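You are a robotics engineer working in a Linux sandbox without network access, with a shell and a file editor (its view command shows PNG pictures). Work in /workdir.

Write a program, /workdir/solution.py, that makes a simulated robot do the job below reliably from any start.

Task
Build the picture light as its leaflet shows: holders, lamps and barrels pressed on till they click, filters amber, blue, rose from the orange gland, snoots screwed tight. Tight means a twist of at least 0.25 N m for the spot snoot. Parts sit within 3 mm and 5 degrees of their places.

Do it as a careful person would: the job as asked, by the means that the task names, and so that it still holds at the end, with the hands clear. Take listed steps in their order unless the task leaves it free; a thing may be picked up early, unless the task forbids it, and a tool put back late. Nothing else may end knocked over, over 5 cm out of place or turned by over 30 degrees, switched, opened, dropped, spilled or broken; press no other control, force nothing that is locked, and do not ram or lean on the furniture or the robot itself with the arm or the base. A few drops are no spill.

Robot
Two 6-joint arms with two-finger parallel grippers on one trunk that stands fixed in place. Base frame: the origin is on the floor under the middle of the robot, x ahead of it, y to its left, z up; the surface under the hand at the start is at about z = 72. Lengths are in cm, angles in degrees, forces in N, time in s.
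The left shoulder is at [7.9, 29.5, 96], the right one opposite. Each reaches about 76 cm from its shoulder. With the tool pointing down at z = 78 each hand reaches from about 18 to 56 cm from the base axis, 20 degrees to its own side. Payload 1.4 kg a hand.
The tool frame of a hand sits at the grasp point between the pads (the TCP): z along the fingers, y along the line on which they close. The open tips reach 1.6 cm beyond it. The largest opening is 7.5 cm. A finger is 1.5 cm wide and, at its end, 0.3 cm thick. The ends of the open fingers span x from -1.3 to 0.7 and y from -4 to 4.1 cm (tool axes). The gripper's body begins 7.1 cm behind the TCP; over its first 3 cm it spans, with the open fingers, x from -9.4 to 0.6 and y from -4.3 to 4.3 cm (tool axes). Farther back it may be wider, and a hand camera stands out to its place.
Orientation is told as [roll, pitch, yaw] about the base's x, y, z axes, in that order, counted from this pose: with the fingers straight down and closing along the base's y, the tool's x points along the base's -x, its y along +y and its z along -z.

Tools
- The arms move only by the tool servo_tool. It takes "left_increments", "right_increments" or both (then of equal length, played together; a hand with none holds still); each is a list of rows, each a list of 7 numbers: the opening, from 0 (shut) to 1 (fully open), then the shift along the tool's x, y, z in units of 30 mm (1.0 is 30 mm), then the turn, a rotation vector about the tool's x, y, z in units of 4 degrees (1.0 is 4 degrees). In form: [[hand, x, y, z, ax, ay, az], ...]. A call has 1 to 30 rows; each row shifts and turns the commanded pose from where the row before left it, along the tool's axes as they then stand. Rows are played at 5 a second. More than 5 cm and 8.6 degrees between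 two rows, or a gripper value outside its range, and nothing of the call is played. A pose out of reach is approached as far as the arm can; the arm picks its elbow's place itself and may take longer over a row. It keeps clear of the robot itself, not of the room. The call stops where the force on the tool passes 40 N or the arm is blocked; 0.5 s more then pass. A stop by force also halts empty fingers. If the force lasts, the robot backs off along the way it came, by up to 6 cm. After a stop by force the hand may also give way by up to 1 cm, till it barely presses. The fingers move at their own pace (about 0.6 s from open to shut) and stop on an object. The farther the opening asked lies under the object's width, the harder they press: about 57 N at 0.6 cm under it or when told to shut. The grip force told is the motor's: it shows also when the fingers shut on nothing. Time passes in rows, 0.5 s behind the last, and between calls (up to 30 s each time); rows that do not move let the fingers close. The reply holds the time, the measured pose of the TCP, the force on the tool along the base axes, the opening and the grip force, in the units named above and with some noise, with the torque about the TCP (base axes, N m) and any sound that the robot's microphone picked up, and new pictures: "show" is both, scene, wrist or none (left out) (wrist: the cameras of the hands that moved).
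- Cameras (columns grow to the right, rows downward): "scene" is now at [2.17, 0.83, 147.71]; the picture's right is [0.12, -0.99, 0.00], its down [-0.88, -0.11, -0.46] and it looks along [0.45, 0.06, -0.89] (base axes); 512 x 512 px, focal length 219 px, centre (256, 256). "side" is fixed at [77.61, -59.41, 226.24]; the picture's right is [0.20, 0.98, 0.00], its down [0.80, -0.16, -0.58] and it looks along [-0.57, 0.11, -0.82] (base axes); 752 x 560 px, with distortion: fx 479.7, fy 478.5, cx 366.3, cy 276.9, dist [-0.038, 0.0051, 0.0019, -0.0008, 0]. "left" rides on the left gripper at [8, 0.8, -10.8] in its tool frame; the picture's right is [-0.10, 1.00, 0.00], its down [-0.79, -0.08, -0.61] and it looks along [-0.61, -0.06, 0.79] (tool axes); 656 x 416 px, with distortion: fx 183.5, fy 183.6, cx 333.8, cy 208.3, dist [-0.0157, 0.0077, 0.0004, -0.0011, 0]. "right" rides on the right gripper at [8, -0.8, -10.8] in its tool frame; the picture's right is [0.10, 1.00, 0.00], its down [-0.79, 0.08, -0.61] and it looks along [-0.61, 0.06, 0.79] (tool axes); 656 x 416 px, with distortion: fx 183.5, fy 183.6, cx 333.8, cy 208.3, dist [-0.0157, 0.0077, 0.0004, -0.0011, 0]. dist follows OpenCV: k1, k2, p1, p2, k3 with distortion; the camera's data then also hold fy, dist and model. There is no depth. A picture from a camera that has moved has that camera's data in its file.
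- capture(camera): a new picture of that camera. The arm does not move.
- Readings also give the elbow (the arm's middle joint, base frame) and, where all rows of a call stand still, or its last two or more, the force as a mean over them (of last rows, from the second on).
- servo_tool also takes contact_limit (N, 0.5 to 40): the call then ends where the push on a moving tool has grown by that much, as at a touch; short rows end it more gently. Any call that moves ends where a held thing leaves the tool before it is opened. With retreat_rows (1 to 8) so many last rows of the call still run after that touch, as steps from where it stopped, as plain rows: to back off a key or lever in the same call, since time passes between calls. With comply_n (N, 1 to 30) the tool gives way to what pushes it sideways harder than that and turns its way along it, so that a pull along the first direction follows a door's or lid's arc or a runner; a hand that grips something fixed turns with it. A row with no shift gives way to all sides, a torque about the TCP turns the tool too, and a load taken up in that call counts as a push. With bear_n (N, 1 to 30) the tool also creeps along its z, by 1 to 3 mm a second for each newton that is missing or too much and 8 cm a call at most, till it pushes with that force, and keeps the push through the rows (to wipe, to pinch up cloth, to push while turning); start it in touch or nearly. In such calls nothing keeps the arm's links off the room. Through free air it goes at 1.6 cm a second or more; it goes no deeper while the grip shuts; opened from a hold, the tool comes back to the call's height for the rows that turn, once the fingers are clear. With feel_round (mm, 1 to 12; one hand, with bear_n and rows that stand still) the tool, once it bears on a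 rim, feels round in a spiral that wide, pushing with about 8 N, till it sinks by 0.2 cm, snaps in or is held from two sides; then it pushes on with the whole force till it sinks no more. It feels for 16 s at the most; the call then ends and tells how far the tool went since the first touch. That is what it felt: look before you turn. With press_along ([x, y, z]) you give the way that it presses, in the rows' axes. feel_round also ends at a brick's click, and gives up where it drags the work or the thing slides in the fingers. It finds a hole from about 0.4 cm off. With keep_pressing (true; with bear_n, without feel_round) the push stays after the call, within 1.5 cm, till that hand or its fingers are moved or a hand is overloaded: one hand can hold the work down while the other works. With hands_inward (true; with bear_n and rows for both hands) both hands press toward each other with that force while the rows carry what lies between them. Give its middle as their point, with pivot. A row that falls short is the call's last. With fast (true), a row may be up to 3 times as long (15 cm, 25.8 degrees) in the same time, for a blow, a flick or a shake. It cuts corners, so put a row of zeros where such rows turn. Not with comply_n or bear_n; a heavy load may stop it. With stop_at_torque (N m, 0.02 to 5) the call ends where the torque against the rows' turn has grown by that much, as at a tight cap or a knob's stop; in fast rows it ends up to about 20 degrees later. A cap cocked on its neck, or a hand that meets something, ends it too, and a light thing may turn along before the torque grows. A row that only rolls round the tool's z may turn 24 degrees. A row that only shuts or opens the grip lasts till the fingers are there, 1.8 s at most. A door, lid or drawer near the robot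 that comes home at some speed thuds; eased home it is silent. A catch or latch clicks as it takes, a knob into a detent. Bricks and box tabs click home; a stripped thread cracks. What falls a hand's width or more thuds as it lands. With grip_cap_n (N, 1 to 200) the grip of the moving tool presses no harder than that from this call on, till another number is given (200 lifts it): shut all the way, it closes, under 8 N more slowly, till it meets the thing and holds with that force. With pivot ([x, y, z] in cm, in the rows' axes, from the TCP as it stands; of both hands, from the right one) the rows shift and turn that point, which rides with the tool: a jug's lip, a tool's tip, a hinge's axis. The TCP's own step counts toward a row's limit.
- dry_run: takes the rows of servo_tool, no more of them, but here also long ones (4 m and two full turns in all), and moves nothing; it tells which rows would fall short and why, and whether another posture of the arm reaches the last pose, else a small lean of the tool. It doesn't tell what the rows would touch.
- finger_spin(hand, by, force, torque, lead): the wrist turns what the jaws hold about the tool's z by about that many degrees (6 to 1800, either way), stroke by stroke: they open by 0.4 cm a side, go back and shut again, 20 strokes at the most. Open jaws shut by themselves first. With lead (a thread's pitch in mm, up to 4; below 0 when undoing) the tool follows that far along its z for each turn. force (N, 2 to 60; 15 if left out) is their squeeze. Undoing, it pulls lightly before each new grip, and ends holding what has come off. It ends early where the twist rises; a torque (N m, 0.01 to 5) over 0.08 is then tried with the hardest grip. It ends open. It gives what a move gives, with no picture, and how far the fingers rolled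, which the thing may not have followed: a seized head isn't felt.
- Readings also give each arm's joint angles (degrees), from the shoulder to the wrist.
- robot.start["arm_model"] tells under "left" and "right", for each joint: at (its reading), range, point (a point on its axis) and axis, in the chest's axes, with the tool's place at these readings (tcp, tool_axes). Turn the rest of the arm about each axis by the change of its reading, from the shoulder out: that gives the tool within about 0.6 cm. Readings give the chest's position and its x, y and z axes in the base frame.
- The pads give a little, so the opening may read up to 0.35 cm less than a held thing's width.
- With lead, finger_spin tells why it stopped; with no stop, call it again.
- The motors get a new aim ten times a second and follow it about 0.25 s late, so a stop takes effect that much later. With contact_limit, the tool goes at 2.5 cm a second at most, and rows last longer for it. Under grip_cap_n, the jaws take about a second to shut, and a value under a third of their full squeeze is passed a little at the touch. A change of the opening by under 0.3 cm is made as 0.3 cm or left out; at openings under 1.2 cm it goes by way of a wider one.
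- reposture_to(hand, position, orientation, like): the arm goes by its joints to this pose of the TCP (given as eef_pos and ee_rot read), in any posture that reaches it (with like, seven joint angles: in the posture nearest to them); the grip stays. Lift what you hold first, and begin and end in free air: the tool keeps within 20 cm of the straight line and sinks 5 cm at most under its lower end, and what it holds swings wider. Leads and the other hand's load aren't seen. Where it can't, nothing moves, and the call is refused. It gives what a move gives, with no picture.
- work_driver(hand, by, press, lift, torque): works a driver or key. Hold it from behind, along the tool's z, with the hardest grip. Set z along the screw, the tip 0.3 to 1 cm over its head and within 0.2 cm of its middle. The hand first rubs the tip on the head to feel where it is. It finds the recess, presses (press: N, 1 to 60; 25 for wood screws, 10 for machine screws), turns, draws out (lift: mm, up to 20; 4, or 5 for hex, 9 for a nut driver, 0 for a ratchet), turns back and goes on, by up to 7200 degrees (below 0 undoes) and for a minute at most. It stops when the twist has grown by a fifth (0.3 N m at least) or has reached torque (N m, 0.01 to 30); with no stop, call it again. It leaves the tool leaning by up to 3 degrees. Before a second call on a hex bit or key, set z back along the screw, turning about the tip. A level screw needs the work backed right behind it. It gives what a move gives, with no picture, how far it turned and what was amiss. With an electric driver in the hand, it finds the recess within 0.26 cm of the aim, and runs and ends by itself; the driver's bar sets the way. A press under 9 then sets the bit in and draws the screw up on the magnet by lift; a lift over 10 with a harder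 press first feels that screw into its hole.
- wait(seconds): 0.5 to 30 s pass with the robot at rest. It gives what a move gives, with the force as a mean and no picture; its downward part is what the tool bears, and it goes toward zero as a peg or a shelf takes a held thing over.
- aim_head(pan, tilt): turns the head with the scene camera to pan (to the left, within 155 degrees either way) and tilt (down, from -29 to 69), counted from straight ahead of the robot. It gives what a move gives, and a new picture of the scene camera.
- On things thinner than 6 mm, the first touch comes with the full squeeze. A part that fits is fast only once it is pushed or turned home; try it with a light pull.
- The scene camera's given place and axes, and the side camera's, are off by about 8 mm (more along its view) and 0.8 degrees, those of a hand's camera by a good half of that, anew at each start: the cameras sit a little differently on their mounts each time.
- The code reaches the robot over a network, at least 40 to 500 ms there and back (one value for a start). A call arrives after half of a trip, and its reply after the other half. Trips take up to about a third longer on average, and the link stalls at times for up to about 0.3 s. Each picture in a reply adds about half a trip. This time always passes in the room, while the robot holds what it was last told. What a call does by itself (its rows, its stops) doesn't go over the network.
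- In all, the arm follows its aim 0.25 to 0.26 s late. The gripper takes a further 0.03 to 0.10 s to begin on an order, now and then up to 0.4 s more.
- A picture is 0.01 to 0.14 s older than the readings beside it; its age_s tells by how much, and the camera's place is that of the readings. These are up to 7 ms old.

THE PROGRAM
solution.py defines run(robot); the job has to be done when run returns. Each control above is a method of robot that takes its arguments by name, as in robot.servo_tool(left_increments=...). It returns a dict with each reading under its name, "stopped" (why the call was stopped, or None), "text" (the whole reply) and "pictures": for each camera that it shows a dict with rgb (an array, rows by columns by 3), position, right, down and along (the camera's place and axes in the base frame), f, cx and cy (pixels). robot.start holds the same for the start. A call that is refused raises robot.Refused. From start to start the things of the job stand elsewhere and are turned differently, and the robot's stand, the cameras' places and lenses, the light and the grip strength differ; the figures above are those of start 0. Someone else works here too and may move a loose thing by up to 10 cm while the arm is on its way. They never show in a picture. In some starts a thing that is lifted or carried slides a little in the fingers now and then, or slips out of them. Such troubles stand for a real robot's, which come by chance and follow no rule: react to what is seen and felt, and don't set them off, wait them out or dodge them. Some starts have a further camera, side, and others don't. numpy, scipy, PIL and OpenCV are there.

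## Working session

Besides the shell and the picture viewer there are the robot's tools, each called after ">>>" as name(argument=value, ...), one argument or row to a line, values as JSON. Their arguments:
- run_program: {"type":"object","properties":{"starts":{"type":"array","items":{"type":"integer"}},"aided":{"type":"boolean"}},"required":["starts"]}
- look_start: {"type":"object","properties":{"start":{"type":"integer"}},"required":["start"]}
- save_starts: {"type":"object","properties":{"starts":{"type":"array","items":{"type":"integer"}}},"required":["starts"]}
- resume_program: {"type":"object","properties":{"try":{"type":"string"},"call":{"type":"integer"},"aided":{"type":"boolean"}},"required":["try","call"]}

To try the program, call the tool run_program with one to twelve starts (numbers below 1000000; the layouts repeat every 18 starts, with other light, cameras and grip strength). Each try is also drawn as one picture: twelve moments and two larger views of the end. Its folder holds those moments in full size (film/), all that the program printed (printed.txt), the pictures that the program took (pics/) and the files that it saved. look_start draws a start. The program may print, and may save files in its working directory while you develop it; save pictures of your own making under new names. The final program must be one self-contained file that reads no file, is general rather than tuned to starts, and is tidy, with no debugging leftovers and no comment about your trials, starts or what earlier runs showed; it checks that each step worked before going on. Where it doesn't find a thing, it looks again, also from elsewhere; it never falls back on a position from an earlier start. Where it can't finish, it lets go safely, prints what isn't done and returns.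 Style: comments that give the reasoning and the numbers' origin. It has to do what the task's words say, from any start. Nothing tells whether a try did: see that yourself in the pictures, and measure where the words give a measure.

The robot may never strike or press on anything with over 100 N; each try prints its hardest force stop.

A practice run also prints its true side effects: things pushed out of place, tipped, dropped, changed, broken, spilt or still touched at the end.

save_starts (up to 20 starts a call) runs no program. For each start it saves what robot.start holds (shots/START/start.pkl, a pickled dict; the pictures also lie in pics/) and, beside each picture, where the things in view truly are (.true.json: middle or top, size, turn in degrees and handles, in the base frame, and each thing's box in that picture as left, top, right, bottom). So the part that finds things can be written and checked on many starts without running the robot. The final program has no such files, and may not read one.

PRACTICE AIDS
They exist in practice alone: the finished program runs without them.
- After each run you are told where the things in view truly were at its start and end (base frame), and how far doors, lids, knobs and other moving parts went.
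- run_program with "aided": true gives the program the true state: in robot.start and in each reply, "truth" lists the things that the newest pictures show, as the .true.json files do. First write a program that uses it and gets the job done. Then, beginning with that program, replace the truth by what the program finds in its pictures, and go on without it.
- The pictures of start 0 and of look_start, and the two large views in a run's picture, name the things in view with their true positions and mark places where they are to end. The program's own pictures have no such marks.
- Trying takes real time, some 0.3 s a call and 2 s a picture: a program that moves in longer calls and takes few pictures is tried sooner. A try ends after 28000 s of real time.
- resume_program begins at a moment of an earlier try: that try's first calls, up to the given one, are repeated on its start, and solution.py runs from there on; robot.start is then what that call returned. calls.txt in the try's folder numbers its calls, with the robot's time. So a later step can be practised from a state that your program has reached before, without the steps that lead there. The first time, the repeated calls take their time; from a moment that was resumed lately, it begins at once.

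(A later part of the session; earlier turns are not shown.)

```bash
cd /workdir/dev/src; cat 00_head* 10_kin* 20_solids* 25_shapes* 27_hand*
```

```text
"""Build the three-spot picture light with two soft arms and their hand cameras."""
from collections import namedtuple
from functools import cached_property
from itertools import islice, permutations

import cv2
import numpy as np
from scipy.signal import fftconvolve
from scipy.spatial import ConvexHull
from scipy.spatial.transform import Rotation


# ---------------------------------------------------------------------------
# Poses and arm kinematics (cm and degrees; a pose is a 4 x 4 matrix)
# ---------------------------------------------------------------------------

X, Y, Z = np.eye(3)
FINGERS_DOWN = np.diag([-1.0, 1.0, -1.0])


def turn(axis, degrees):
    """Rotation matrix (or a stack of them) about the axis numbered 0, 1 or 2."""
    angle = np.radians(degrees)
    i, j = (axis + 1) % 3, (axis + 2) % 3
    matrix = np.zeros(np.shape(angle) + (3, 3))
    matrix[..., axis, axis] = 1
    matrix[..., i, i] = matrix[..., j, j] = np.cos(angle)
    matrix[..., j, i] = np.sin(angle)
    matrix[..., i, j] = -np.sin(angle)
    return matrix


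def from_vector(degrees):
    return Rotation.from_rotvec(np.radians(degrees)).as_matrix()


def to_vector(matrix):
    return np.degrees(Rotation.from_matrix(matrix).as_rotvec())


def pose(place=(0, 0, 0), rotation=np.eye(3)):
    place, rotation = np.asarray(place, float), np.asarray(rotation, float)
    result = np.zeros(np.broadcast_shapes(place.shape[:-1], rotation.shape[:-2]) + (4, 4))
    result[..., :3, :3], result[..., :3, 3], result[..., 3, 3] = rotation, place, 1
    return result


def inverse(frame):
    back = np.swapaxes(frame[..., :3, :3], -1, -2)
    return pose(-(back @ frame[..., :3, 3:])[..., 0], back)


def apply(frame, points):
    return points @ np.swapaxes(frame[..., :3, :3], -1, -2) + frame[..., None, :3, 3]


def shifted(frame, shift):
    return pose(shift) @ frame


def nudged(frame, step):
    """The frame moved by step[:3] and turned about its own origin by step[3:]."""
    return pose(frame[:3, 3] + step[:3], from_vector(step[3:]) @ frame[:3, :3])


def between(first, last, share):
    rotation = from_vector(share * to_vector(last[:3, :3] @ first[:3, :3].T))
    return pose(first[:3, 3] + share * (last[:3, 3] - first[:3, 3]), rotation @ first[:3, :3])


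def unit(vectors):
    return vectors / np.maximum(np.linalg.norm(vectors, axis=-1, keepdims=True), 1e-9)


def lattice(reach, step):
    """Level points round the origin, on a square grid."""
    steps = np.arange(-round(reach / step), round(reach / step) + 1) * step
    return np.stack(np.meshgrid(steps, steps, [0], indexing="ij"), -1).reshape(-1, 3)


def wrapped(angle, period=360.0):
    return (angle + period / 2) % period - period / 2


def heading(vector):
    return np.degrees(np.arctan2(vector[..., 1], vector[..., 0]))


def angle_between(first, second):
    return np.degrees(np.arccos(np.clip(np.sum(unit(first) * unit(second), -1), -1, 1)))


# The links, read from robot.start["arm_model"] with the upper arm upright and the
# fingers down. Joints are counted alike on both arms: swing, shoulder, elbow, wrist
# pitch, wrist tilt, roll; the three pitch joints as the robot reads them.
LINKS = np.array([[0, 0, 0], [2, 0, 0], [0, 0, 26.4], [24.5, 0, 6], [0, 0, -7.4], [0, 0, 0]])
JOINT_AXES = (2, 1, 1, 1, 0, 2)
JOINT_ZERO = np.array([0, 0, 90, 90, 0, 0])
TOOL_IN_WRIST = np.array([-4.4, 0, -16.63])
# The joints' ranges less 5 degrees for the errors of the readings. The elbow stays 22
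# degrees short of straight, where the robot's own solver begins to cut poses short.
JOINT_LOW = np.array([-100, -30, 36, -83, -70, -112])
JOINT_HIGH = np.array([100, 110, 168, 83, 70, 112])


def joint_frames(base, joints):
    """The frames of the six joints and of the tool; joints may be a stack."""
    frame, frames = base, []
    for k, (link, axis) in enumerate(zip(LINKS, JOINT_AXES)):
        frame = frame @ pose(link, turn(axis, joints[..., k] - JOINT_ZERO[k]))
        frames.append(frame)
    return frames + [frame @ pose(TOOL_IN_WRIST, FINGERS_DOWN)]


def forward(base, joints):
    return joint_frames(base, np.asarray(joints, float))[-1]


def backward(base, tool):
    """Closed-form inverse kinematics, elbow up; out of reach, the elbow comes out straight."""
    tool = inverse(base) @ tool
    wrist_axes = tool[..., :3, :3] @ FINGERS_DOWN
    wrist = tool[..., :3, 3] - wrist_axes @ TOOL_IN_WRIST
    swing = heading(wrist)
    local = turn(2, -swing) @ wrist_axes
    pitch = np.arctan2(local[..., 0, 2], local[..., 2, 2])
    tilt = -np.arcsin(np.clip(local[..., 1, 2], -1, 1))
    roll = np.arctan2(local[..., 1, 0], local[..., 1, 1])
    out = np.hypot(wrist[..., 0], wrist[..., 1]) - LINKS[1, 0] - LINKS[4, 2] * np.sin(pitch)
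    up = wrist[..., 2] - LINKS[4, 2] * np.cos(pitch)
    upper, fore = LINKS[2, 2], np.linalg.norm(LINKS[3])
    bend = np.arccos(np.clip((out**2 + up**2 - upper**2 - fore**2) / (2 * upper * fore), -1, 1))
    shoulder = np.arctan2(out, up) - np.arctan2(fore * np.sin(bend), upper + fore * np.cos(bend))
    elbow = bend + np.arctan2(LINKS[3, 2], LINKS[3, 0])
    rest = np.degrees([shoulder, elbow, np.pi + pitch - shoulder - elbow, tilt, roll])
    return np.stack([swing, *rest], -1)


def joint_room(joints):
    """Degrees left to the nearest end of a joint's range (negative: out of reach)."""
    return np.minimum(joints - JOINT_LOW, JOINT_HIGH - joints).min(-1)


def jacobian(base, joints, point):
    """Shift of a point on the hand (cm) and turn of the hand (degrees) per joint degree."""
    frames = joint_frames(base, joints)
    axes = np.array([frame[:3, axis] for frame, axis in zip(frames, JOINT_AXES)])
    levers = point - np.array([frame[:3, 3] for frame in frames[:6]])
    return np.vstack([np.radians(np.cross(axes, levers)).T, axes.T])


# ---------------------------------------------------------------------------
# Solid models: they say what a camera should see and what a hand would hit
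# ---------------------------------------------------------------------------

(UNKNOWN, HAND, WOOD, RACK, TABLE, BLACK, WHITE, GREY, METAL, HOLE, LED, GLAND,
 AMBER, BLUE, ROSE, DULL) = range(16)


class Solid:
    """A convex solid round the given corners, less any convex holes."""

    def __init__(self, corners, side, top=None, holes=()):
        self.corners, self.holes = np.asarray(corners, float), list(holes)
        hull = ConvexHull(self.corners)
        _, first, face = np.unique(hull.equations.round(5) + 0.0, axis=0,
                                   return_index=True, return_inverse=True)
        self.normals, self.offsets = hull.equations[first, :3], hull.equations[first, 3]
        self.paints = np.where(self.normals[:, 2] > 0.999, side if top is None else top, side)
        self.side = side
        ends, faces = [], []
        for i, neighbours in enumerate(hull.neighbors):
            for j in neighbours[(neighbours > i) & (face[neighbours] != face[i])]:
                ends.append(np.intersect1d(hull.simplices[i], hull.simplices[j]))
                faces.append((face[i], face[j]))
        self.edge_ends, self.edge_faces = self.corners[np.array(ends)], np.array(faces)
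        low, high = self.corners.min(0), self.corners.max(0)
        self.rims = [np.clip(hole.edge_ends[np.all(beyond, 1)], low, high) for hole in self.holes
                     for beyond in (hole.edge_ends[:, :, 2] > high[2], hole.edge_ends[:, :, 2] < low[2])]
        self.middle = (low + high) / 2
        self.radius = np.linalg.norm(self.corners - self.middle, axis=1).max()

    def crossing(self, eye, rays):
        """Where rays from the eye enter and leave the solid, and the face they enter by."""
        slope = rays @ self.normals.T
        reach = -(self.normals @ eye + self.offsets) / np.where(np.abs(slope) < 1e-9, 1e-9, slope)
        entering = np.where(slope < -1e-9, reach, -np.inf)
        return entering.max(1), np.where(slope >= -1e-9, reach, np.inf).min(1), entering.argmax(1)

    def hit(self, eye, rays):
        near, far, face = self.crossing(eye, rays)
        paint = self.paints[face]
        for hole in self.holes:
            start, end, _ = hole.crossing(eye, rays)
            inside = (start <= near) & (near < end)
            near, paint = np.where(inside, end, near), np.where(inside, hole.side, paint)
        return np.where((near < far) & (near > 0), near, np.inf), paint

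    def distance(self, points):
        """A lower bound of the distance from the solid (negative inside)."""
        return (points @ self.normals.T + self.offsets).max(-1)

    def edges(self, eye):
        """The ends of the edges that may show from the eye."""
        facing = (self.normals @ eye + self.offsets > 0)[self.edge_faces]
        paints = self.paints[self.edge_faces]
        shown = (facing[:, 0] != facing[:, 1]) | (facing[:, 0] & (paints[:, 0] != paints[:, 1]))
        flat = np.abs(self.edge_ends[:, 0, 2] - self.edge_ends[:, 1, 2]) < 1e-6
        return np.concatenate([self.edge_ends[shown | (facing.any(1) & flat)], *self.rims])


def block(length, width, low, high, side, top=None, holes=(), at=(0, 0)):
    corners = [(at[0] + x * length / 2, at[1] + y * width / 2, z)
               for x in (-1, 1) for y in (-1, 1) for z in (low, high)]
    return Solid(corners, side, top, holes)


def drum(rings, side, top=None, holes=(), sides=24):
    """A solid of revolution through rings of (diameter, height)."""
    angles = np.arange(sides) * 2 * np.pi / sides
    # The polygon's sides and corners lie equally far inside and outside the circle.
    scale = 1 / (1 + np.cos(np.pi / sides))
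    corners = [(diameter * scale * np.cos(a), diameter * scale * np.sin(a), z)
               for diameter, z in rings for a in angles]
    return Solid(corners, side, top, holes)


def cylinder(diameter, low, high, side, top=None, holes=()):
    return drum([(diameter, low), (diameter, high)], side, top, holes)


class Thing:
    """A kind of thing at a pose; a part's origin is the middle of its underside."""

    def __init__(self, kind, frame, solids=None):
        self.kind, self.frame = kind, frame
        self.solids = SHAPES[kind] if solids is None else solids
        self.corners = np.concatenate([solid.corners for solid in self.solids])

    def at(self, frame):
        return Thing(self.kind, frame, self.solids)

    @property
    def middle(self):
        return (self.frame @ np.r_[(self.corners.min(0) + self.corners.max(0)) / 2, 1])[:3]

    def distance(self, points):
        local = (points - self.frame[:3, 3]) @ self.frame[:3, :3]
        return np.min([solid.distance(local) for solid in self.solids], 0)


def clearance(points, things, radii=0.0, enough=3.0):
    """The room that each set of points (or balls) has from the things, up to `enough`."""
    flat, radii = points.reshape(-1, 3), np.broadcast_to(radii, points.shape[:-1]).ravel()
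    room = np.full(len(flat), float(enough))
    span = enough + radii.max(initial=0)
    low, high = flat.min(0, initial=np.inf) - span, flat.max(0, initial=-np.inf) + span
    for thing in things:
        corners = apply(thing.frame, thing.corners)
        if np.any(corners.min(0) > high) or np.any(corners.max(0) < low):
            continue
        outside = np.maximum(corners.min(0) - flat, flat - corners.max(0)).max(1)
        near = np.flatnonzero(outside - radii < room)
        if len(near):
            distance = np.maximum(thing.distance(flat[near]), outside[near])
            room[near] = np.minimum(room[near], distance - radii[near])
    return room.reshape(points.shape[:-1]).min(-1)


def cast(eye, rays, things):
    """Distance, paint and number of the thing that each unit ray meets first."""
    depth = np.full(len(rays), np.inf)
    paint, owner = np.full(len(rays), UNKNOWN), np.full(len(rays), -1)
    for number, thing in enumerate(things):
        axes = thing.frame[:3, :3]
        own_eye, own_rays = (eye - thing.frame[:3, 3]) @ axes, rays @ axes
        for solid in thing.solids:
            towards = solid.middle - own_eye
            aimed = np.flatnonzero(towards @ towards - np.maximum(own_rays @ towards, 0)**2
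                                   < solid.radius**2)
            if len(aimed):
                near, colour = solid.hit(own_eye, own_rays[aimed])
                closer = near < depth[aimed]
                chosen = aimed[closer]
                depth[chosen], paint[chosen], owner[chosen] = near[closer], colour[closer], number
    return depth, paint, owner



# All sizes were measured by fitting these models to close pictures of the parts.
TABLE_TOP, BOARD_TOP, BAR_HEIGHT, PITCH = 72.0, 73.2, 2.6, 11.0


def rack(x, width, slot_length, slot_width):
    slots = [block(slot_length, slot_width, 0.05, 2, HOLE, at=(x, y - 0.38)) for y in (-9.42, 0, 9.42)]
    return block(width, 25.8, 0, 1.12, RACK, holes=slots, at=(x, -0.38))


def filter_shape(colour):
    return [cylinder(4.0, 0, 0.6, colour), cylinder(4.7, 0.6, 1.4, colour)]


SHAPES = {
    "board": [block(79.7, 31.75, -1.2, 0, WOOD), rack(34.5, 6.0, 4.15, 1.78), rack(-25.97, 3.92, 1.76, 1.13)],
    "bar": [block(33, 6.8, 0, BAR_HEIGHT, GREY, WHITE,
                  [block(4.08, 1.69, 1.4, 3, HOLE, at=(x, 0)) for x in (-PITCH, 0, PITCH)])],
    "holder": [block(4.0, 1.5, 0, 1.2, BLACK), block(5.2, 2.5, 1.2, 2.5, BLACK), cylinder(1.4, 2.5, 4, METAL),
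               cylinder(5, 4, 5, BLACK), cylinder(4.05, 5, 5.95, WHITE, holes=[block(1.72, 1.0, 5, 7, HOLE)])],
    "lamp": [block(1.58, 1.0, 0.4, 1.0, WHITE), cylinder(2.2, 0.99, 1, DULL),
             drum([(2.2, 1), (3.15, 2.2), (3.45, 3.2), (3.45, 3.49)], METAL),
             cylinder(3.05, 3.2, 3.5, WHITE), cylinder(0.85, 3.2, 3.51, LED),
             *(block(0.12, 0.12, 0, 0.4, METAL, at=(x, 0)) for x in (-0.265, 0.265))],
    "barrel": [cylinder(5, 0, 4.95, WHITE, holes=[cylinder(4.25, -1, 6, HOLE)])],
    "amber": filter_shape(AMBER), "blue": filter_shape(BLUE), "rose": filter_shape(ROSE),
    "snoot": [drum([(5.73, 0), (5.73, 2), (4.7, 2.4)], BLACK,
                   holes=[cylinder(4.1, -1, 5, BLACK), cylinder(5.2, -1, 1.8, BLACK)]),
              cylinder(4.7, 2.4, 3.6, BLACK, holes=[cylinder(4.1, -1, 5, BLACK)])]}

FULL_OPENING = 7.5
FINGER = np.array([(0.7, 0, 1.6), (-0.9, 0, 1.6), (0.7, 0.35, 1.6), (-0.9, 0.35, 1.6),
                   (0.7, 0, -7), (0.7, 2.4, -6), (-8, 0, -7), (-8, 2.4, -7)])
HAND_BODY = [block(10, 9.6, -10.1, -7.1, HAND, at=(-4.4, 0)), block(6.4, 6.4, -20, -10, HAND, at=(-4.4, 0)),
             block(3, 3.6, -13.4, -9.8, HAND, at=(8.6, 0)), block(9, 2, -13.6, -11.6, HAND, at=(3, 0))]


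def hand_solids(width):
    return [Solid((FINGER + [0, width / 2, 0]) * [1, side, 1], HAND) for side in (-1, 1)] + HAND_BODY


def outline(solids, spacing):
    """Points along the edges of the solids."""
    points = [np.linspace(first, last, int(np.linalg.norm(last - first) / spacing) + 2)
              for solid in solids for first, last in solid.edge_ends]
    points = np.concatenate(points)
    return points[np.sort(np.unique(np.round(points / (0.25 * spacing)), axis=0, return_index=True)[1])]


FINGER_POINTS = outline([Solid(FINGER, HAND)], 1.5)
# Besides the edges, the body's face between the fingers, which a part could poke into.
BODY_POINTS = np.concatenate([outline(HAND_BODY, 3.0), [(x, y, -7.1) for x in (-6, -3) for y in (-1.6, 1.6)]])


def finger_points(width):
    finger = FINGER_POINTS + [0, width / 2, 0]
    return np.concatenate([finger, finger * [1, -1, 1]])


def hand_points(width):
    return np.concatenate([finger_points(width), BODY_POINTS])


# The upper arm, forearm and wrist, each in the frame of the joint that it follows.
LIMBS = {1: [block(8, 9, -4, 30, HAND)],
         2: [block(31, 8, -3, 10, HAND, at=(12.5, 0))],
         3: [block(8, 9, -11, 4, HAND)],
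         4: [block(9, 7, -6, 4, HAND)]}
LIMB_BALLS = {2: np.array([[16, 0, 6], [20, 0, 6]]), 3: np.array([[0, 0, 0], [0, 0, -4]]), 4: np.zeros((1, 3))}
```

```bash
cd /workdir/dev/src; cat 30_view* 32_fit* 40_arm* 45_motion*
```

```text
# ---------------------------------------------------------------------------
# Pictures, and fitting a model's edges to them
# ---------------------------------------------------------------------------

# Usual colours of the paints. Only the direction of the change from one to another is
# used, so the light does not matter. Paints that mirror or vary are left out.
COLOURS = np.full((16, 3), np.nan)
for _paint, _colour in {
        HAND: (45, 45, 48), WOOD: (165, 135, 88), RACK: (130, 82, 50), TABLE: (95, 103, 112),
        BLACK: (35, 35, 37), WHITE: (215, 215, 213), GREY: (160, 156, 150), HOLE: (85, 80, 72),
        LED: (200, 180, 80), GLAND: (190, 70, 25), AMBER: (225, 130, 35), BLUE: (40, 100, 190),
        ROSE: (230, 100, 160)}.items():
    COLOURS[_paint] = _colour


class View:
    """One picture of a hand camera, with the readings that tell where it was taken."""

    def __init__(self, arm, picture, state):
        self.arm, self.state, self.rgb = arm, state, picture["rgb"]
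        self.focal = np.array([picture["f"], picture.get("fy", picture["f"])])
        self.centre = np.array([picture["cx"], picture["cy"]]) - 0.4  # told from the first pixel's corner
        self.lens = np.array(picture.get("dist", np.zeros(5)), float)
        self.size = np.array(self.rgb.shape[1::-1])
        self.place()

    def place(self, camera=None):
        self.camera = self.arm.true_pose(self.state) @ self.arm.mount if camera is None else camera
        self.tool = self.camera @ inverse(self.arm.mount)
        self.hand = Thing("hand", self.tool, hand_solids(self.state.width))

    @property
    def eye(self):
        return self.camera[:3, 3]

    @cached_property
    def slopes(self):
        """How the colours change along the columns and the rows, as shares, so alike in light and shade."""
        smooth = np.log(cv2.GaussianBlur(self.rgb.astype(np.float32), (0, 0), 1.0) + 15)
        return np.stack(np.gradient(smooth, axis=(1, 0)), 2)

    def bent(self, flat):
        k1, k2, p1, p2, k3 = self.lens
        x, y = flat[..., 0], flat[..., 1]
        r2 = np.minimum(x * x + y * y, 6.0)  # the picture's corners are at 4.7
        radial = 1 + r2 * (k1 + r2 * (k2 + r2 * k3))
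        return np.stack([x * radial + 2 * p1 * x * y + p2 * (r2 + 2 * x * x),
                         y * radial + p1 * (r2 + 2 * y * y) + 2 * p2 * x * y], -1)

    def pixels(self, points, camera=None):
        camera = self.camera if camera is None else camera
        local = (points - camera[:3, 3]) @ camera[:3, :3]
        return self.bent(local[..., :2] / np.maximum(local[..., 2:], 1e-3)) * self.focal + self.centre

    def rays(self, pixels):
        wanted = (pixels - self.centre) / self.focal
        flat = wanted.copy()
        for _ in range(5):
            flat += 0.9 * (wanted - self.bent(flat))
        return unit(np.concatenate([flat, np.ones(flat.shape[:-1] + (1,))], -1)) @ self.camera[:3, :3].T

    def inside(self, pixels, border=0):
        return np.all((pixels >= border) & (pixels <= self.size - 1 - border), -1)

    def sample(self, pixels):
        spots = pixels.reshape(len(pixels), -1, 2).astype(np.float32)
        values = cv2.remap(self.rgb.astype(np.float32), spots, None, cv2.INTER_CUBIC,
                           borderMode=cv2.BORDER_REPLICATE)
        return values.reshape(pixels.shape[:-1] + (3,))


class Edges:
    """The model edges of a thing that show in a view, and where the picture has them."""

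    def __init__(self, view, thing, others, reach, spacing=3.0):
        self.view = view
        self.points, self.normals, self.change = self.expected(view, thing, others, spacing)
        self.shown = len(self.points)
        self.targets, self.peaks = np.zeros((0, 2)), np.zeros(0)
        if self.shown:
            self.search(view.pixels(apply(thing.frame, self.points)), reach)

    @staticmethod
    def expected(view, thing, others, spacing):
        own_eye = (view.eye - thing.frame[:3, 3]) @ thing.frame[:3, :3]
        ends = np.concatenate([solid.edges(own_eye) for solid in thing.solids])
        along = ends[:, 1] - ends[:, 0]
        distance = np.linalg.norm(ends.mean(1) - own_eye, axis=1)
        counts = np.linalg.norm(along, axis=1) / distance * view.focal[0] / spacing
        counts = np.clip(np.round(counts), 1, 60).astype(int)
        edge = np.repeat(np.arange(len(ends)), counts)
        share = (np.arange(len(edge)) - np.repeat(np.cumsum(counts) - counts, counts) + 0.5) / counts[edge]
        points = ends[edge, 0] + share[:, None] * along[edge]
        placed = apply(thing.frame, points)
        pixels = view.pixels(placed)
        tangent = view.pixels(apply(thing.frame, points + 0.02 * unit(along[edge]))) - pixels
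        keep = view.inside(pixels, 4)
        points, placed, pixels = points[keep], placed[keep], pixels[keep]
        normals = unit(tangent[keep][:, ::-1] * [1, -1])
        # An edge counts if it is the nearest thing on its ray, with one paint on either
        # side of it for some pixels, so that no neighbouring edge draws it aside.
        steps = np.array([-1.8, -0.3, 0.3, 1.8])
        rays = view.rays((pixels + steps[:, None, None] * normals).reshape(-1, 2))
        things = [thing, view.hand, *(other for other in others if other is not thing)]
        depth, paint, owner = (a.reshape(4, -1) for a in cast(view.eye, rays, things))
        nearest = np.minimum(depth[1], depth[2])
        keep = ((np.abs(nearest - np.linalg.norm(placed - view.eye, axis=1)) < 0.015 * nearest + 0.1)
                & (paint[1] != paint[2]) & (paint[0] == paint[1]) & (paint[2] == paint[3])
                & ~(paint == HAND).any(0) & (owner[1:3] == 0).any(0))
        return points[keep], normals[keep], (COLOURS[paint[2]] - COLOURS[paint[1]])[keep]

    def search(self, pixels, reach):
        steps = np.arange(-reach - 1, reach + 1.1, 0.5)
        across = steps[:, None, None] * self.normals[:, None, None]
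        sideways = np.array([-1, 0, 1])[:, None] * (self.normals[:, ::-1] * [1, -1])[:, None, None]
        profile = self.view.sample(pixels[:, None, None] + across + sideways).mean(2)
        slope = profile[:, 2:] - profile[:, :-2]
        known = np.isfinite(self.change[:, :1])
        strength = np.where(known, np.sum(slope * unit(np.nan_to_num(self.change))[:, None], -1),
                            np.linalg.norm(slope, axis=-1))
        left, middle, right = strength[:, :-2], strength[:, 1:-1], strength[:, 2:]
        peaks = np.where((middle >= left) & (middle > right), middle, 0)
        best = np.argmax(peaks * np.exp(-0.5 * (steps[2:-2] / reach)**2), 1)
        left, middle, right, peak = (a[np.arange(len(best)), best] for a in (left, middle, right, peaks))
        offset = steps[2:-2][best] + 0.25 * (right - left) / np.maximum(2 * middle - left - right, 1e-6)
        found = peak > 9  # grey levels a pixel; the grain stays under this
        self.points, self.normals, self.peaks = self.points[found], self.normals[found], peak[found]
        self.targets = pixels[found] + offset[found, None] * self.normals

    def misses(self, frame, camera=None):
        """How many pixels the edges of the thing at this pose lie off those found."""
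        return np.sum((self.view.pixels(apply(frame, self.points), camera) - self.targets) * self.normals, -1)


def robust_step(misses, start, spread, scale, prior=None):
    """Improve the numbers in `start` so that misses(numbers), in pixels, gets small.

    Misses over `scale` count less and less. The numbers are drawn to `prior` (else to
    where they begin) within `spread`.
    """
    numbers = np.array(start, float)
    prior = numbers.copy() if prior is None else prior
    now = misses(numbers)
    slopes = np.stack([misses(numbers + step) - now for step in 1e-3 * np.eye(len(numbers))], 1) / 1e-3
    step = np.zeros(len(numbers))
    for _ in range(6):
        # An edge point is good to 0.3 px, but neighbours err together: count it as 1 px.
        weights = 1 / (1 + ((now + slopes @ step) / scale)**2)**2
        weights *= min(1.0, 1.0 / scale)**2
        step = -np.linalg.solve((slopes.T * weights) @ slopes + np.diag(1 / spread**2),
                                (slopes.T * weights) @ now + (numbers - prior) / spread**2)
    return numbers + step



def edge_match(views, thing, others, shifts):
    """How well the pictures bear out the thing's edges (up to 1), for each of these shifts of it."""
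    total, count = np.zeros(len(shifts)), 20  # a few edges alone prove nothing
    for view in views:
        points, normals, change = Edges.expected(view, thing, others, 4)
        moved = view.pixels(thing.middle + shifts) - view.pixels(thing.middle)
        pixels = np.round(view.pixels(apply(thing.frame, points)) + moved[:, None]).astype(int)
        columns, rows = np.moveaxis(np.clip(pixels, 0, view.size - 1), -1, 0)
        slope = np.einsum("spdc,pd->spc", view.slopes[rows, columns], normals.astype(np.float32))
        known = np.isfinite(change[:, 0])
        strength = np.where(known, np.einsum("spc,pc->sp", slope, unit(np.nan_to_num(change))),
                            0.7 * np.linalg.norm(slope, axis=-1))
        total += np.tanh(strength / 0.12).sum(1)
        count += len(points)
    return total / count


def fit_things(views, things, others, spread, reaches, pivot=None):
    """Move the things together onto their edges in the views. Returns the share of edges that fit.

    They shift and turn within the spread (cm and degrees) along the axes of the pivot, which
    unless it is given lies at the first thing's middle and has the base's axes.
    """
    pivot = pose(things[0].middle) if pivot is None else pivot
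    places, step = [inverse(pivot) @ thing.frame for thing in things], np.zeros(6)
    for reach in reaches:
        edges = [(Edges(view, thing, [*things, *others], reach, 2), place)
                 for view in views for thing, place in zip(things, places)]

        def misses(numbers):
            moved = pivot @ nudged(pose(), numbers)
            return np.concatenate([own.misses(moved @ place) for own, place in edges])

        step = robust_step(misses, step, np.array(spread), max(reach / 2.5, 0.7), np.zeros(6))
        for thing, place in zip(things, places):
            thing.frame = pivot @ nudged(pose(), step) @ place
    return np.sum(np.abs(misses(step)) < 1) / max(sum(own.shown for own, _ in edges), 1)


def fit_camera(view, things, others, reaches=(4, 3, 2, 1.5), spread=(0.2, 0.2, 0.2, 0.25, 0.25, 0.25)):
    """Correct the view's camera by the edges of things that are known. Returns their shares that fit."""
    first, step = view.camera, np.zeros(6)
    for reach in reaches:
        edges = [Edges(view, thing, [*things, *others], reach, 4) for thing in things]

        def by_thing(numbers):
            return [own.misses(thing.frame, nudged(first, numbers)) for own, thing in zip(edges, things)]

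        step = robust_step(lambda numbers: np.concatenate(by_thing(numbers)), step, np.array(spread),
                           max(reach / 2.5, 0.7), np.zeros(6))
        view.place(nudged(first, step))
    return np.array([np.sum(np.abs(misses) < 1) / max(own.shown, 1) for misses, own in zip(by_thing(step), edges)])

# ---------------------------------------------------------------------------
# The arms: what the readings truly mean
# ---------------------------------------------------------------------------

# The true joints differ from the read ones by an offset, found anew at each start, and by
# two small terms that belong to the build (fitted to camera poses): a sag under the weight
# that a joint carries, in degrees per N m, and a share of the joint's lag behind its aim.
SAG = np.array([0, 0.05, -0.08, 0.5, 1.4, 0])
PLAY = np.array([-0.35, -0.08, -0.05, -0.08, -0.15, -0.1])
LINK_WEIGHTS = np.array([14.7, 9.8, 4.4, 3.9, 7.8])  # N


def sag(base, joints):
    frames = joint_frames(base, joints)
    at = [frame[:3, 3] for frame in frames]
    middles = np.array([(at[1] + at[2]) / 2, (at[2] + at[3]) / 2, at[3], at[4], at[5] + 6.5 * frames[6][:3, 2]])
    torques = [np.cross(middles[max(k - 1, 0):] - at[k], -Z).T @ LINK_WEIGHTS[max(k - 1, 0):]
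               @ frames[k][:3, axis] / 100 for k, axis in enumerate(JOINT_AXES)]
    return SAG * torques


def read_pose(reply, side):
    rotation = Rotation.from_euler("xyz", reply[side + "_ee_rot"], degrees=True).as_matrix()
    return pose(reply[side + "_eef_pos"], rotation @ FINGERS_DOWN)


class State:
    """An arm's readings at one moment."""

    def __init__(self, side, base, reply, aim):
        self.read = read_pose(reply, side)
        self.joints = backward(base, self.read)
        self.lag = np.zeros(6) if aim is None else backward(base, aim) - self.joints
        self.bend = sag(base, self.joints) + PLAY * np.clip(self.lag, -1, 1)
        self.width, self.grip = reply[side + "_width"], reply[side + "_grip_force"]
        self.force = np.array(reply.get(side + "_mean force", reply[side + "_contact_force"]))
        self.torque = np.array(reply[side + "_torque"])


class ArmModel:
    """One arm's geometry with its errors: joint offsets, the camera's mounting, the stand."""

    # Usual size and spread of the errors (cm and degrees), fitted to pictures of the bar.
    USUAL = np.array([0] * 12 + [0, 0, -0.5, 0, -0.7, 0])
    SPREAD = np.array([1.5, 0.5, 1, 2, 2, 2.2] + [0.4] * 3 + [0.3] * 3 + [0.2, 0.25, 0.3, 0.25, 0.25, 0.01])

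    def __init__(self, side, start):
        self.side = side
        swing_axis, shoulder = start["arm_model"][side]["point"][:2]
        self.given_base = pose(np.round(start["chest position"], 1) + [*swing_axis[:2], shoulder[2]])
        picture = start["pictures"][side]
        axes = Rotation.from_matrix(np.stack([picture[k] for k in ("right", "down", "along")], 1))
        self.given_mount = inverse(read_pose(start, side)) @ pose(picture["position"], axes.as_matrix())
        self.adopt(self.USUAL)

    def adopt(self, errors):
        self.errors = errors
        self.mount, self.base = nudged(self.given_mount, errors[6:12]), nudged(self.given_base, errors[12:])

    def true_pose(self, state):
        return forward(self.base, state.joints + state.bend + self.errors[:6])

# How far a joint that has slid comes to rest short of its aim (degrees), and the motors'
# springs (N m a degree). Both were measured; the springs by pressing on the board.
FRICTION = np.array([0.33, 1.15, 1.0, 0.75, 0.6, 0.65])
SPRINGS = np.radians([80, 80, 80, 10, 10, 10])


class Trouble(Exception):
    """A step did not go as planned; the caller looks again and plans anew."""


class Arm(ArmModel):
    """An arm that is told true poses: it allows for the readings' errors and for friction."""

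    def __init__(self, robot, side):
        super().__init__(side, robot.start)
        self.robot, self.aim, self.opening, self.other, self.held = robot, None, FULL_OPENING, None, None
        self.outward = 1 if side == "left" else -1
        self.lags = FRICTION.copy()  # the wrist's, which vary, are learnt in use
        self.read(robot.start)

    def read(self, reply):
        self.reply, self.state = reply, State(self.side, self.given_base, reply, self.aim)

    @property
    def joints(self):
        return self.state.joints + self.state.bend + self.errors[:6]

    @property
    def tool(self):
        return forward(self.base, self.joints)

    def call(self, control, **arguments):
        reply = getattr(self.robot, control)(**arguments)
        self.read(reply)
        self.other.read(reply)
        return reply

    def forget_aim(self):
        """Where the commanded pose is not known, make it the read one."""
        self.aim = self.state.read
        self.call("reposture_to", hand=self.side, position=self.reply[self.side + "_eef_pos"],
                  orientation=self.reply[self.side + "_ee_rot"])

    def trust(self, view):
        """Shift the model so that it has the hand where this fitted view has it."""
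        self.base = view.tool @ inverse(self.true_pose(view.state)) @ self.base

    def lead(self, joints, point, push, twist=0.0):
        """How far ahead to aim the joints to push down at a point (N) and twist about it (N m)."""
        slopes = jacobian(self.base, joints, point)
        return (-push * np.degrees(slopes[2]) / 100 + twist * slopes[5]) / SPRINGS

    def aims_along(self, path, stride, push=0.0):
        """The angles to command so that the true joints go through the path's corners."""
        corners = [self.joints, *path]
        steps = [corners[0]]
        for first, last in zip(corners, corners[1:]):
            tools = forward(self.base, np.linspace(first, last, 9))
            length = np.linalg.norm(np.diff(tools[:, :3, 3], axis=0), axis=1).max()
            angle = np.linalg.norm(to_vector(tools[1:, :3, :3] @ inverse(tools[:-1])[:, :3, :3]), axis=1).max()
            count = int(np.ceil(8 * max(length / stride, angle / (2 * stride), 1e-3)))
            steps.extend(np.linspace(first, last, count + 1)[1:])
        aims, ahead, resting = [], np.zeros(6), steps[0]
        for step in steps[1:]:
            # A joint that is to move is aimed ahead by its friction; the others rest.
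            moving = np.abs(step - resting) > 0.1
            ahead = np.where(moving, FRICTION * np.sign(step - resting), ahead)
            resting = np.where(moving, step, resting)
            lead = ahead + self.lead(step, forward(self.base, step)[:3, 3], push)
            aims.append(step - self.errors[:6] - sag(self.base, step) - PLAY * np.clip(lead, -1, 1) + lead)
        return np.array(aims)

    def row(self, first, last):
        step = inverse(first) @ last
        return np.r_[self.opening / FULL_OPENING, step[:3, 3] / 3, to_vector(step[:3, :3]) / 4].tolist()

    def allows(self, path):
        """Ask the robot whether it would go this way, or stop short of its own body."""
        aims = self.aims_along(path, 4.0)
        chosen = np.unique(np.linspace(0, len(aims) - 1, 30).round().astype(int))
        poses = [self.aim, *forward(self.given_base, aims[chosen])]
        rows = [self.row(first, last) for first, last in zip(poses, poses[1:])]
        return "fall short" not in self.robot.dry_run(**{self.side + "_increments": rows})["text"]

    def send(self, aims, rest, **options):
        """Command these angles one after the other, then rest some rows for the arm to settle."""
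        poses = [self.aim]
        for aim in forward(self.given_base, np.reshape(aims, (-1, 6))):
            first, step = poses[-1], inverse(poses[-1]) @ aim
            # A row may be 5 cm and 8.6 degrees long.
            count = int(max(np.linalg.norm(step[:3, 3]) / 4.8, np.linalg.norm(to_vector(step[:3, :3])) / 8.4)) + 1
            poses += [between(first, aim, (k + 1) / count) for k in range(count)]
        poses += poses[-1:] * rest
        for first in range(0, len(poses) - 1, 30):
            batch = poses[first:first + 31]
            self.aim = batch[-1]
            rows = [self.row(before, after) for before, after in zip(batch, batch[1:])]
            reply = self.call("servo_tool", **{self.side + "_increments": rows}, **options)
            if reply["stopped"] or "out of reach" in reply["text"]:
                # Either leaves the commanded poses of both arms elsewhere than they were sent.
                self.forget_aim()
                self.other.forget_aim()
                raise Trouble(reply["stopped"] or "a pose was out of reach")
        return reply

    def follow(self, path, stride=4.0, rest=3, push=0.0, **options):
        """Go through these true joint angles, `stride` cm a row."""
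        return self.send(self.aims_along(path, stride, push), rest, **options)

    def line_to(self, *goals):
        """The joints along straight lines from the tool through the goals."""
        tools = [self.tool]
        for goal in goals:
            first, count = tools[-1], int(np.linalg.norm(goal[:3, 3] - tools[-1][:3, 3]) / 1.5) + 1
            tools += [between(first, goal, (k + 1) / count) for k in range(count)]
        path = backward(self.base, np.array(tools[1:]))
        if joint_room(path).min() < -4:
            raise Trouble("a straight way leaves the arm's reach")
        return list(path)

    def grip(self, opening, force=200):
        self.opening = min(opening, FULL_OPENING)
        return self.send([], 4, grip_cap_n=force)

    def view(self):
        return View(self, self.robot.capture(camera=self.side)["pictures"][self.side], self.state)


def leaning(arm, place, lean, yaw):
    """The tool at a place, turned by yaw and leaning away from the arm's base."""
    out = turn(2, heading(place - arm.base[:3, 3]))
    return pose(place, out @ turn(1, -lean) @ out.T @ turn(2, yaw) @ FINGERS_DOWN)
```

```bash
cd /workdir/dev/src; cat 48_travel* 50_calib* 55_bench* 80_survey*
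```

```text
def surroundings(board):
    """What stands round the board, as generous blocks in the board's frame."""
    leaflets = Solid([(x, y, z) for x in (-46, 46) for y, z in ((17.5, -1.2), (33.7, 25.8), (45, 25.8), (45, -1.2))], UNKNOWN)
    return [Thing("leaflets", board.frame, [leaflets]),
            Thing("bench", board.frame, [block(40, 120, -8, 32, UNKNOWN, at=(-69, 0))]),
            Thing("boxes", board.frame, [block(20, 17, -1.2, 7, UNKNOWN, at=(58, 10.5))])]


CHEST = Thing("chest", pose(), [block(30, 80, 84, 94, HAND, at=(-2, 0))])
# The robot will not take a hand nearer to its trunk than this block lets these balls
# (centre in the tool frame, radius) come; both were fitted to what dry_run answers.
TRUNK = Thing("trunk", pose(), [block(25.4, 81, 0, 85.1, HAND)])
HAND_BALLS = np.array([[-2.4, 2.1, -4.7, 8.3], [-2.4, -2.1, -4.7, 8.3], [-6.2, 0, -16.5, 6.2], [11.6, 0, -12.9, 2.2]])


def trunk_room(arm, joints):
    centres = apply(forward(arm.given_base, joints - arm.errors[:6]), HAND_BALLS[:, :3])
    beyond = np.abs(centres) - TRUNK.corners.max(0)
    return (np.linalg.norm(np.maximum(beyond, 0), axis=-1) - HAND_BALLS[:, 3]).min(-1)


def limbs(arm):
    frames = joint_frames(arm.base, arm.joints)
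    held = [arm.held.at(frames[6] @ arm.held.grip)] if arm.held else []
    return [Thing("hand", frames[6], hand_solids(arm.state.width)), *held,
            *(Thing("arm", frames[k], solids) for k, solids in LIMBS.items())]


def arm_room(arm, joints, width, things, carried=np.zeros((0, 3)), enough=3.0):
    """The room that the arm has at these joints, with carried points given in the tool frame."""
    frames = joint_frames(arm.base, joints)
    points = apply(frames[6], np.concatenate([hand_points(width), carried]))
    balls = np.concatenate([apply(frames[k], centres) for k, centres in LIMB_BALLS.items()], -2)
    radii = np.r_[np.zeros(points.shape[-2]), np.full(balls.shape[-2], 4.5)]
    return clearance(np.concatenate([points, balls], -2), things, radii, enough)


def route(arm, goal, things, carried=np.zeros((0, 3))):
    """Corners of a short way to the goal joints that keeps clear of the things."""
    start, width = arm.joints, max(arm.state.width, arm.opening)
    ends = arm_room(arm, np.array([start, goal]), width, things, carried)

    def clear(corners):
        steps = np.concatenate([np.linspace(first, last, int(np.abs(last - first).max() / 2.5) + 2)
                                for first, last in zip(corners, corners[1:])])
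        # The way needs 2.5 cm of room; next to an end that has less, it may have less too.
        places = forward(arm.base, steps)[:, :3, 3]
        needed = np.minimum(2.5, np.minimum(
            ends[0] - 0.2 + 0.3 * np.linalg.norm(places - places[0], axis=1),
            ends[1] - 0.2 + 0.3 * np.linalg.norm(places - places[-1], axis=1)))
        return (trunk_room(arm, steps).min() >= min(trunk_room(arm, steps[[0, -1]]).min() - 0.3, 1)
                and np.all(arm_room(arm, steps, width, things, carried) >= needed))

    def tucked(joints, share):
        return joints + share * (np.array([joints[0], 0, 100, 55, 0, joints[5]]) - joints)

    def raised(joints, degrees):
        return joints + degrees * np.array([0, -1, 0.3, 0.5, 0, 0])

    def detours(joints):
        corners = [joints, *(tucked(joints, share) for share in (0.3, 0.6, 1)),
                   *(raised(joints, degrees) for degrees in (8, 16, 28))]
        corners += [backward(arm.base, shifted(forward(arm.base, joints), [0, 0, up])) for up in (5, 10)]
        return [corner for corner in corners if joint_room(corner) >= min(joint_room(joints), 0)]

    ways = [[start, first, last, goal] for first in detours(start) for last in detours(goal)]
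    ways.sort(key=lambda way: np.abs(np.diff(way, axis=0) * [1, 1, 1, 0.6, 0.6, 0.5]).max(1).sum())
    ways = ([start, *(corner for before, corner in zip(way, way[1:]) if corner is not before)] for way in ways)
    for way in islice(filter(clear, ways), 12):
        if arm.allows(way[1:]):
            return way[1:]
    raise Trouble("no clear way leads there")


def viewpoints(arm, target, distance, lean, yaw):
    """Joints that show the target in the clear part of the picture, nearest to the wish first."""
    leans, yaws, extra = (grid.ravel() for grid in np.meshgrid(
        np.arange(-20, 61, 10), np.arange(-130, 131, 10), [0, 4, 9]))
    axes = turn(2, yaws) @ turn(1, -leans) @ FINGERS_DOWN
    # 16 degrees off the fingers' direction, the target shows 45 rows above their tips.
    sight = arm.given_mount[:3, 3] + np.outer(distance + extra, turn(1, -16) @ Z)
    joints = backward(arm.base, pose(target - (axes @ sight[..., None])[..., 0], axes))
    cost = np.abs(leans - lean) + 0.5 * np.abs(yaws - yaw) + 4 * extra
    order = np.argsort(cost, kind="stable")
    return joints[order[joint_room(joints[order]) > 3]]

# ---------------------------------------------------------------------------
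# Finding the bar and the board, and with them the arms' errors
# ---------------------------------------------------------------------------

BARE_BOARD = Thing("board", pose([40, 0, BOARD_TOP]), [block(200, 200, -1, 0, WOOD)])


def flat_pose(numbers):
    return pose([numbers[0], numbers[1], BOARD_TOP], turn(2, numbers[2]))


def ground(height, cell=0.5):
    """A grid of points at this height over all that the arms can reach."""
    return np.stack(np.meshgrid(np.arange(5, 85, cell), np.arange(-70, 70, cell), [height],
                                indexing="ij"), -1)[:, :, 0]


def wood_and_white(view, points):
    """Which of the points show wood, which white, and which lie in the picture at all."""
    pixels = view.pixels(points)
    seen = view.inside(pixels)
    red, green, blue = np.moveaxis(view.sample(pixels) + 1, -1, 0)
    # Under all casts the board's blue is 0.4 to 0.65 of its red; the floor has less green.
    wood = seen & (blue < 0.72 * red) & (blue > 0.33 * red) & (green > 0.72 * red)
    white = seen & (blue > 0.78 * red) & (green > (np.median(green[wood]) if wood.any() else 255))
    return wood, white, seen


def best_match(points, layers, size):
    """Lay a pattern on the grid at all places and turns; gives the best score and its pose.

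    Each layer is (evidence, weight, function that tells the pattern's cells from how far
    they lie along and across). Both patterns lie roughly across the robot.
    """
    cell = points[1, 0, 0] - points[0, 0, 0]
    span = np.arange(-int(size / cell), int(size / cell) + 1) * cell
    offsets = np.stack(np.meshgrid(span, span, indexing="ij"), -1)
    matches = []
    for yaw in np.arange(-114, -65, 1.5):
        along, across = np.abs(np.moveaxis(offsets @ turn(2, yaw)[:2, :2], -1, 0))
        masks = [cells(along, across) for _, _, cells in layers]
        score = sum(cv2.filter2D(evidence.astype(np.float32), -1, weight * mask / mask.sum(), borderType=0)
                    for (evidence, weight, _), mask in zip(layers, masks))
        matches.append((score.max(), *points[np.unravel_index(score.argmax(), score.shape)][:2], yaw))
    return max(matches)[0], np.array(max(matches)[1:])


def spot_bar(view):
    """How well and where this view shows the bar: a white strip with three slots, amid wood."""
    points = ground(BOARD_TOP + BAR_HEIGHT)
    wood, white, seen = wood_and_white(view, points)
    return best_match(points, [
        (1.0 * white - wood, 1, lambda x, y: (x < 16.5) & (y < 3.4)),
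        (1.0 * wood - white, 1, lambda x, y: (x < 20) & (y < 7.5) & ((x > 17.5) | (y > 5))),
        (seen & ~white, 0.7, lambda x, y: (x < 16) & (y < 0.8) & (np.abs(wrapped(x, PITCH)) < 1.8))], 22)


def spot_board(views):
    """Where the views together have the board: a field of wood with none round it."""
    points = ground(BOARD_TOP)
    woods, _, seen = np.sum([wood_and_white(view, points) for view in views], 0)
    share = woods / np.maximum(seen, 1)
    return best_match(points, [
        (share, 1, lambda x, y: (x < 39.6) & (y < 15.8) & (y > 13)),
        (share, 1, lambda x, y: (x < 39.6) & (y < 15.8) & (x > 37)),
        (share, -1, lambda x, y: (x < 39.6) & (y < 18.5) & (y > 15.8)),
        (share, -1, lambda x, y: (x < 42.5) & (y < 15.8) & (x > 39.6))], 48)[1]


class Calibration:
    """Fits both arms' errors and the places of the bar and the board to the pictures."""

    def __init__(self, arms):
        self.arms = arms
        self.bar, self.board = (Thing(kind, pose()) for kind in ("bar", "board"))
        self.numbers = np.r_[ArmModel.USUAL, ArmModel.USUAL, np.zeros(6)]
        self.spread = np.r_[ArmModel.SPREAD, ArmModel.SPREAD, [10.0] * 6]

    def cameras(self, views, numbers):
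        for arm, errors in zip(self.arms, (numbers[:18], numbers[18:36])):
            arm.adopt(errors)
        return [view.arm.true_pose(view.state) @ view.arm.mount for view in views]

    def improve(self, views, misses, scale):
        prior = np.r_[ArmModel.USUAL, ArmModel.USUAL, self.numbers[36:]]
        self.numbers = robust_step(misses, self.numbers, self.spread, scale, prior)
        self.cameras([], self.numbers)
        self.bar.frame, self.board.frame = flat_pose(self.numbers[36:39]), flat_pose(self.numbers[39:])
        for view in views:
            view.place()

    def begin(self, views):
        """A first fit, from the outlines. Tells whether each arm saw the bar twice."""
        scores, places = (np.array(column) for column in zip(*map(spot_bar, views)))
        # A full match scores 2.7. Before this fit, true matches agree within some 7 cm.
        agreeing = (np.linalg.norm(places[:, None, :2] - places[:, :2], axis=-1) < 7) & (scores > 1)
        chosen = agreeing[np.argmax(agreeing @ scores)]
        spotted = [(view, place) for view, place, good in zip(views, places, chosen) if good]
        if any(sum(view.arm is arm for view, _ in spotted) < 2 for arm in self.arms):
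            return False
        self.numbers[36:39] = np.median(places[chosen], 0)
        slots = np.array([[-PITCH, 0, BAR_HEIGHT], [PITCH, 0, BAR_HEIGHT]])
        targets = np.array([view.pixels(apply(flat_pose(place), slots)) for view, place in spotted])

        def misses(numbers):
            points = apply(flat_pose(numbers[36:39]), slots)
            cameras = self.cameras([view for view, _ in spotted], numbers)
            return (np.array([view.pixels(points, camera)
                              for (view, _), camera in zip(spotted, cameras)]) - targets).ravel()

        for scale in (15, 8, 5, 5):
            self.improve(views, misses, scale)
        self.refine(views, (8, 6, 4, 3), [self.bar])
        self.numbers[39:] = spot_board(views)
        self.board.frame = flat_pose(self.numbers[39:])
        self.refine(views, (9, 7, 5, 4, 3, 2), [self.bar, self.board])
        return True

    def refine(self, views, reaches, things, others=()):
        """Fit the edges of the bar, or of bar and board; gives each view's share that fits."""
        around = [*others, self.bar, self.board if self.board in things else BARE_BOARD]
        for reach in reaches:
            edges = [[Edges(view, thing, around, reach, 6) for thing in things] for view in views]

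            def by_view(numbers):
                frames = flat_pose(numbers[36:39]), flat_pose(numbers[39:])
                cameras = self.cameras(views, numbers)
                return [np.concatenate([own.misses(frame, camera) for own, frame in zip(pair, frames)])
                        for pair, camera in zip(edges, cameras)]

            self.improve(views, lambda numbers: np.concatenate(by_view(numbers)), max(reach / 2.5, 0.7))
        return np.array([np.sum(np.abs(misses) < 1) / max(sum(own.shown for own in pair), 1)
                         for misses, pair in zip(by_view(self.numbers), edges)])

# ---------------------------------------------------------------------------
# What is known of the bench, and moving among the things on it
# ---------------------------------------------------------------------------

class Bench:
    """The arms, the bar with what is built on it, and the loose parts."""

    def __init__(self, robot):
        self.arms = left, right = Arm(robot, "left"), Arm(robot, "right")
        left.other, right.other = right, left
        self.calibration = Calibration(self.arms)
        self.bar, self.board = self.calibration.bar, self.calibration.board
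        self.table = Thing("table", pose(), [block(90, 200, 64, TABLE_TOP, TABLE, at=(50, 0))])
        self.stations = [{}, {}, {}]  # for each slot of the bar, its parts by kind
        self.loose = []
        self.around = []  # what else must not be touched

    @property
    def built(self):
        return [part for station in self.stations for part in station.values()]

    def scene(self, *but):
        """All that the cameras are expected to see, but for the things named."""
        things = [self.table, self.board, self.bar, *self.built, *self.loose]
        return [thing for thing in things if not any(thing is other for other in but)]

    def obstacles(self, arm):
        return [*self.scene(), *self.around, CHEST, *limbs(arm.other)]

    def move(self, arm, joints, rest=3):
        """Take the arm, with what it holds, round everything to these joints."""
        carried = np.zeros((0, 3)) if arm.held is None else apply(arm.held.grip, arm.held.corners[::3])
        arm.follow(route(arm, joints, self.obstacles(arm), carried), 4.0 if arm.held is None else 3.0, rest)

    def travel(self, arm, joints):
        self.clear_away(arm.other)
        self.move(arm, joints)

    def clear_away(self, arm):
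        """Park the arm at its own side, high enough for the other one to pass."""
        parked = np.array([25.0 * arm.outward, -22, 106, 75, 0, 0])
        if np.abs(arm.joints - parked).max() > 6:
            arm.adopt(arm.errors)
            self.move(arm, parked, rest=0)

    def look_at(self, arm, target, distance, lean, yaw):
        """A picture of the target from about the wished side, or None if there is no way to take one."""
        if not arm.other.held:
            self.clear_away(arm.other)
        arm.adopt(arm.errors)
        choices = viewpoints(arm, np.array(target, float), distance, lean, yaw)[:200]
        roomy = (arm_room(arm, choices, FULL_OPENING, self.obstacles(arm)) >= 2.5) & (trunk_room(arm, choices) > 1)
        for joints in choices[roomy][:4]:
            try:
                self.move(arm, joints)
                return arm.view()
            except Trouble:
                continue
        return None

# ---------------------------------------------------------------------------
# The first look at the bench
# ---------------------------------------------------------------------------

# Place, lean and yaw of the left hand (mirrored for the right). Together they show all
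# that lies in reach, and they bend each joint differently, which tells the offsets apart.
FIRST_LOOKS = [(30, 30, 92, 0, 10), (40, 28, 93, 15, -55), (33, 16, 90, -5, -80), (30, 8, 93, 5, -15), (41, 4, 91, 25, 25)]


def calibrate(bench):
    """Find the bar and the board, and the arms' errors. Returns the pictures taken."""
    for arm in bench.arms:
        arm.forget_aim()
    # Till more is known, keep 10 cm over the table and off whatever stands to the far left.
    bench.around = [Thing("unseen", pose(), [block(200, 200, 60, 82, UNKNOWN), block(200, 40, 60, 102, UNKNOWN, at=(0, 66))])]
    views = []
    for further in (0, 6, -4):
        for arm in bench.arms:
            for x, y, z, lean, yaw in FIRST_LOOKS:
                tool = leaning(arm, np.array([x + further, y * arm.outward, z]), lean + 2 * further, yaw * arm.outward)
                try:
                    bench.travel(arm, backward(arm.base, tool))
                    views.append(arm.view())
                except Trouble:
                    continue
        if bench.calibration.begin(views):
            return views
    raise Trouble("the bar was not found")


def survey(bench, views):
    """Look down on the whole board and its ends, and improve the calibration by it."""
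    bench.around = [*surroundings(bench.board), Thing("unseen", bench.board.frame, [block(130, 40, 0, 8.5, UNKNOWN)])]
    for arm in bench.arms[::-1]:
        for aside, ahead, lean, yaw in ((5, -8, 0, 20), (5, 9, 15, 20), (22, 9, 15, 0), (22, -8, 0, -20), (42, -8, 0, 0), (42, 9, 15, 0)):
            target = apply(bench.board.frame, np.array([[-aside * arm.outward, ahead, 0]]))[0]
            view = bench.look_at(arm, target, 27, lean, yaw * arm.outward)
            if view:
                views.append(view)
                bench.calibration.refine(views, (5, 3, 2), [bench.bar, bench.board])
    bench.calibration.refine(views, (2, 1.5), [bench.bar, bench.board])
    bench.around = surroundings(bench.board)
```

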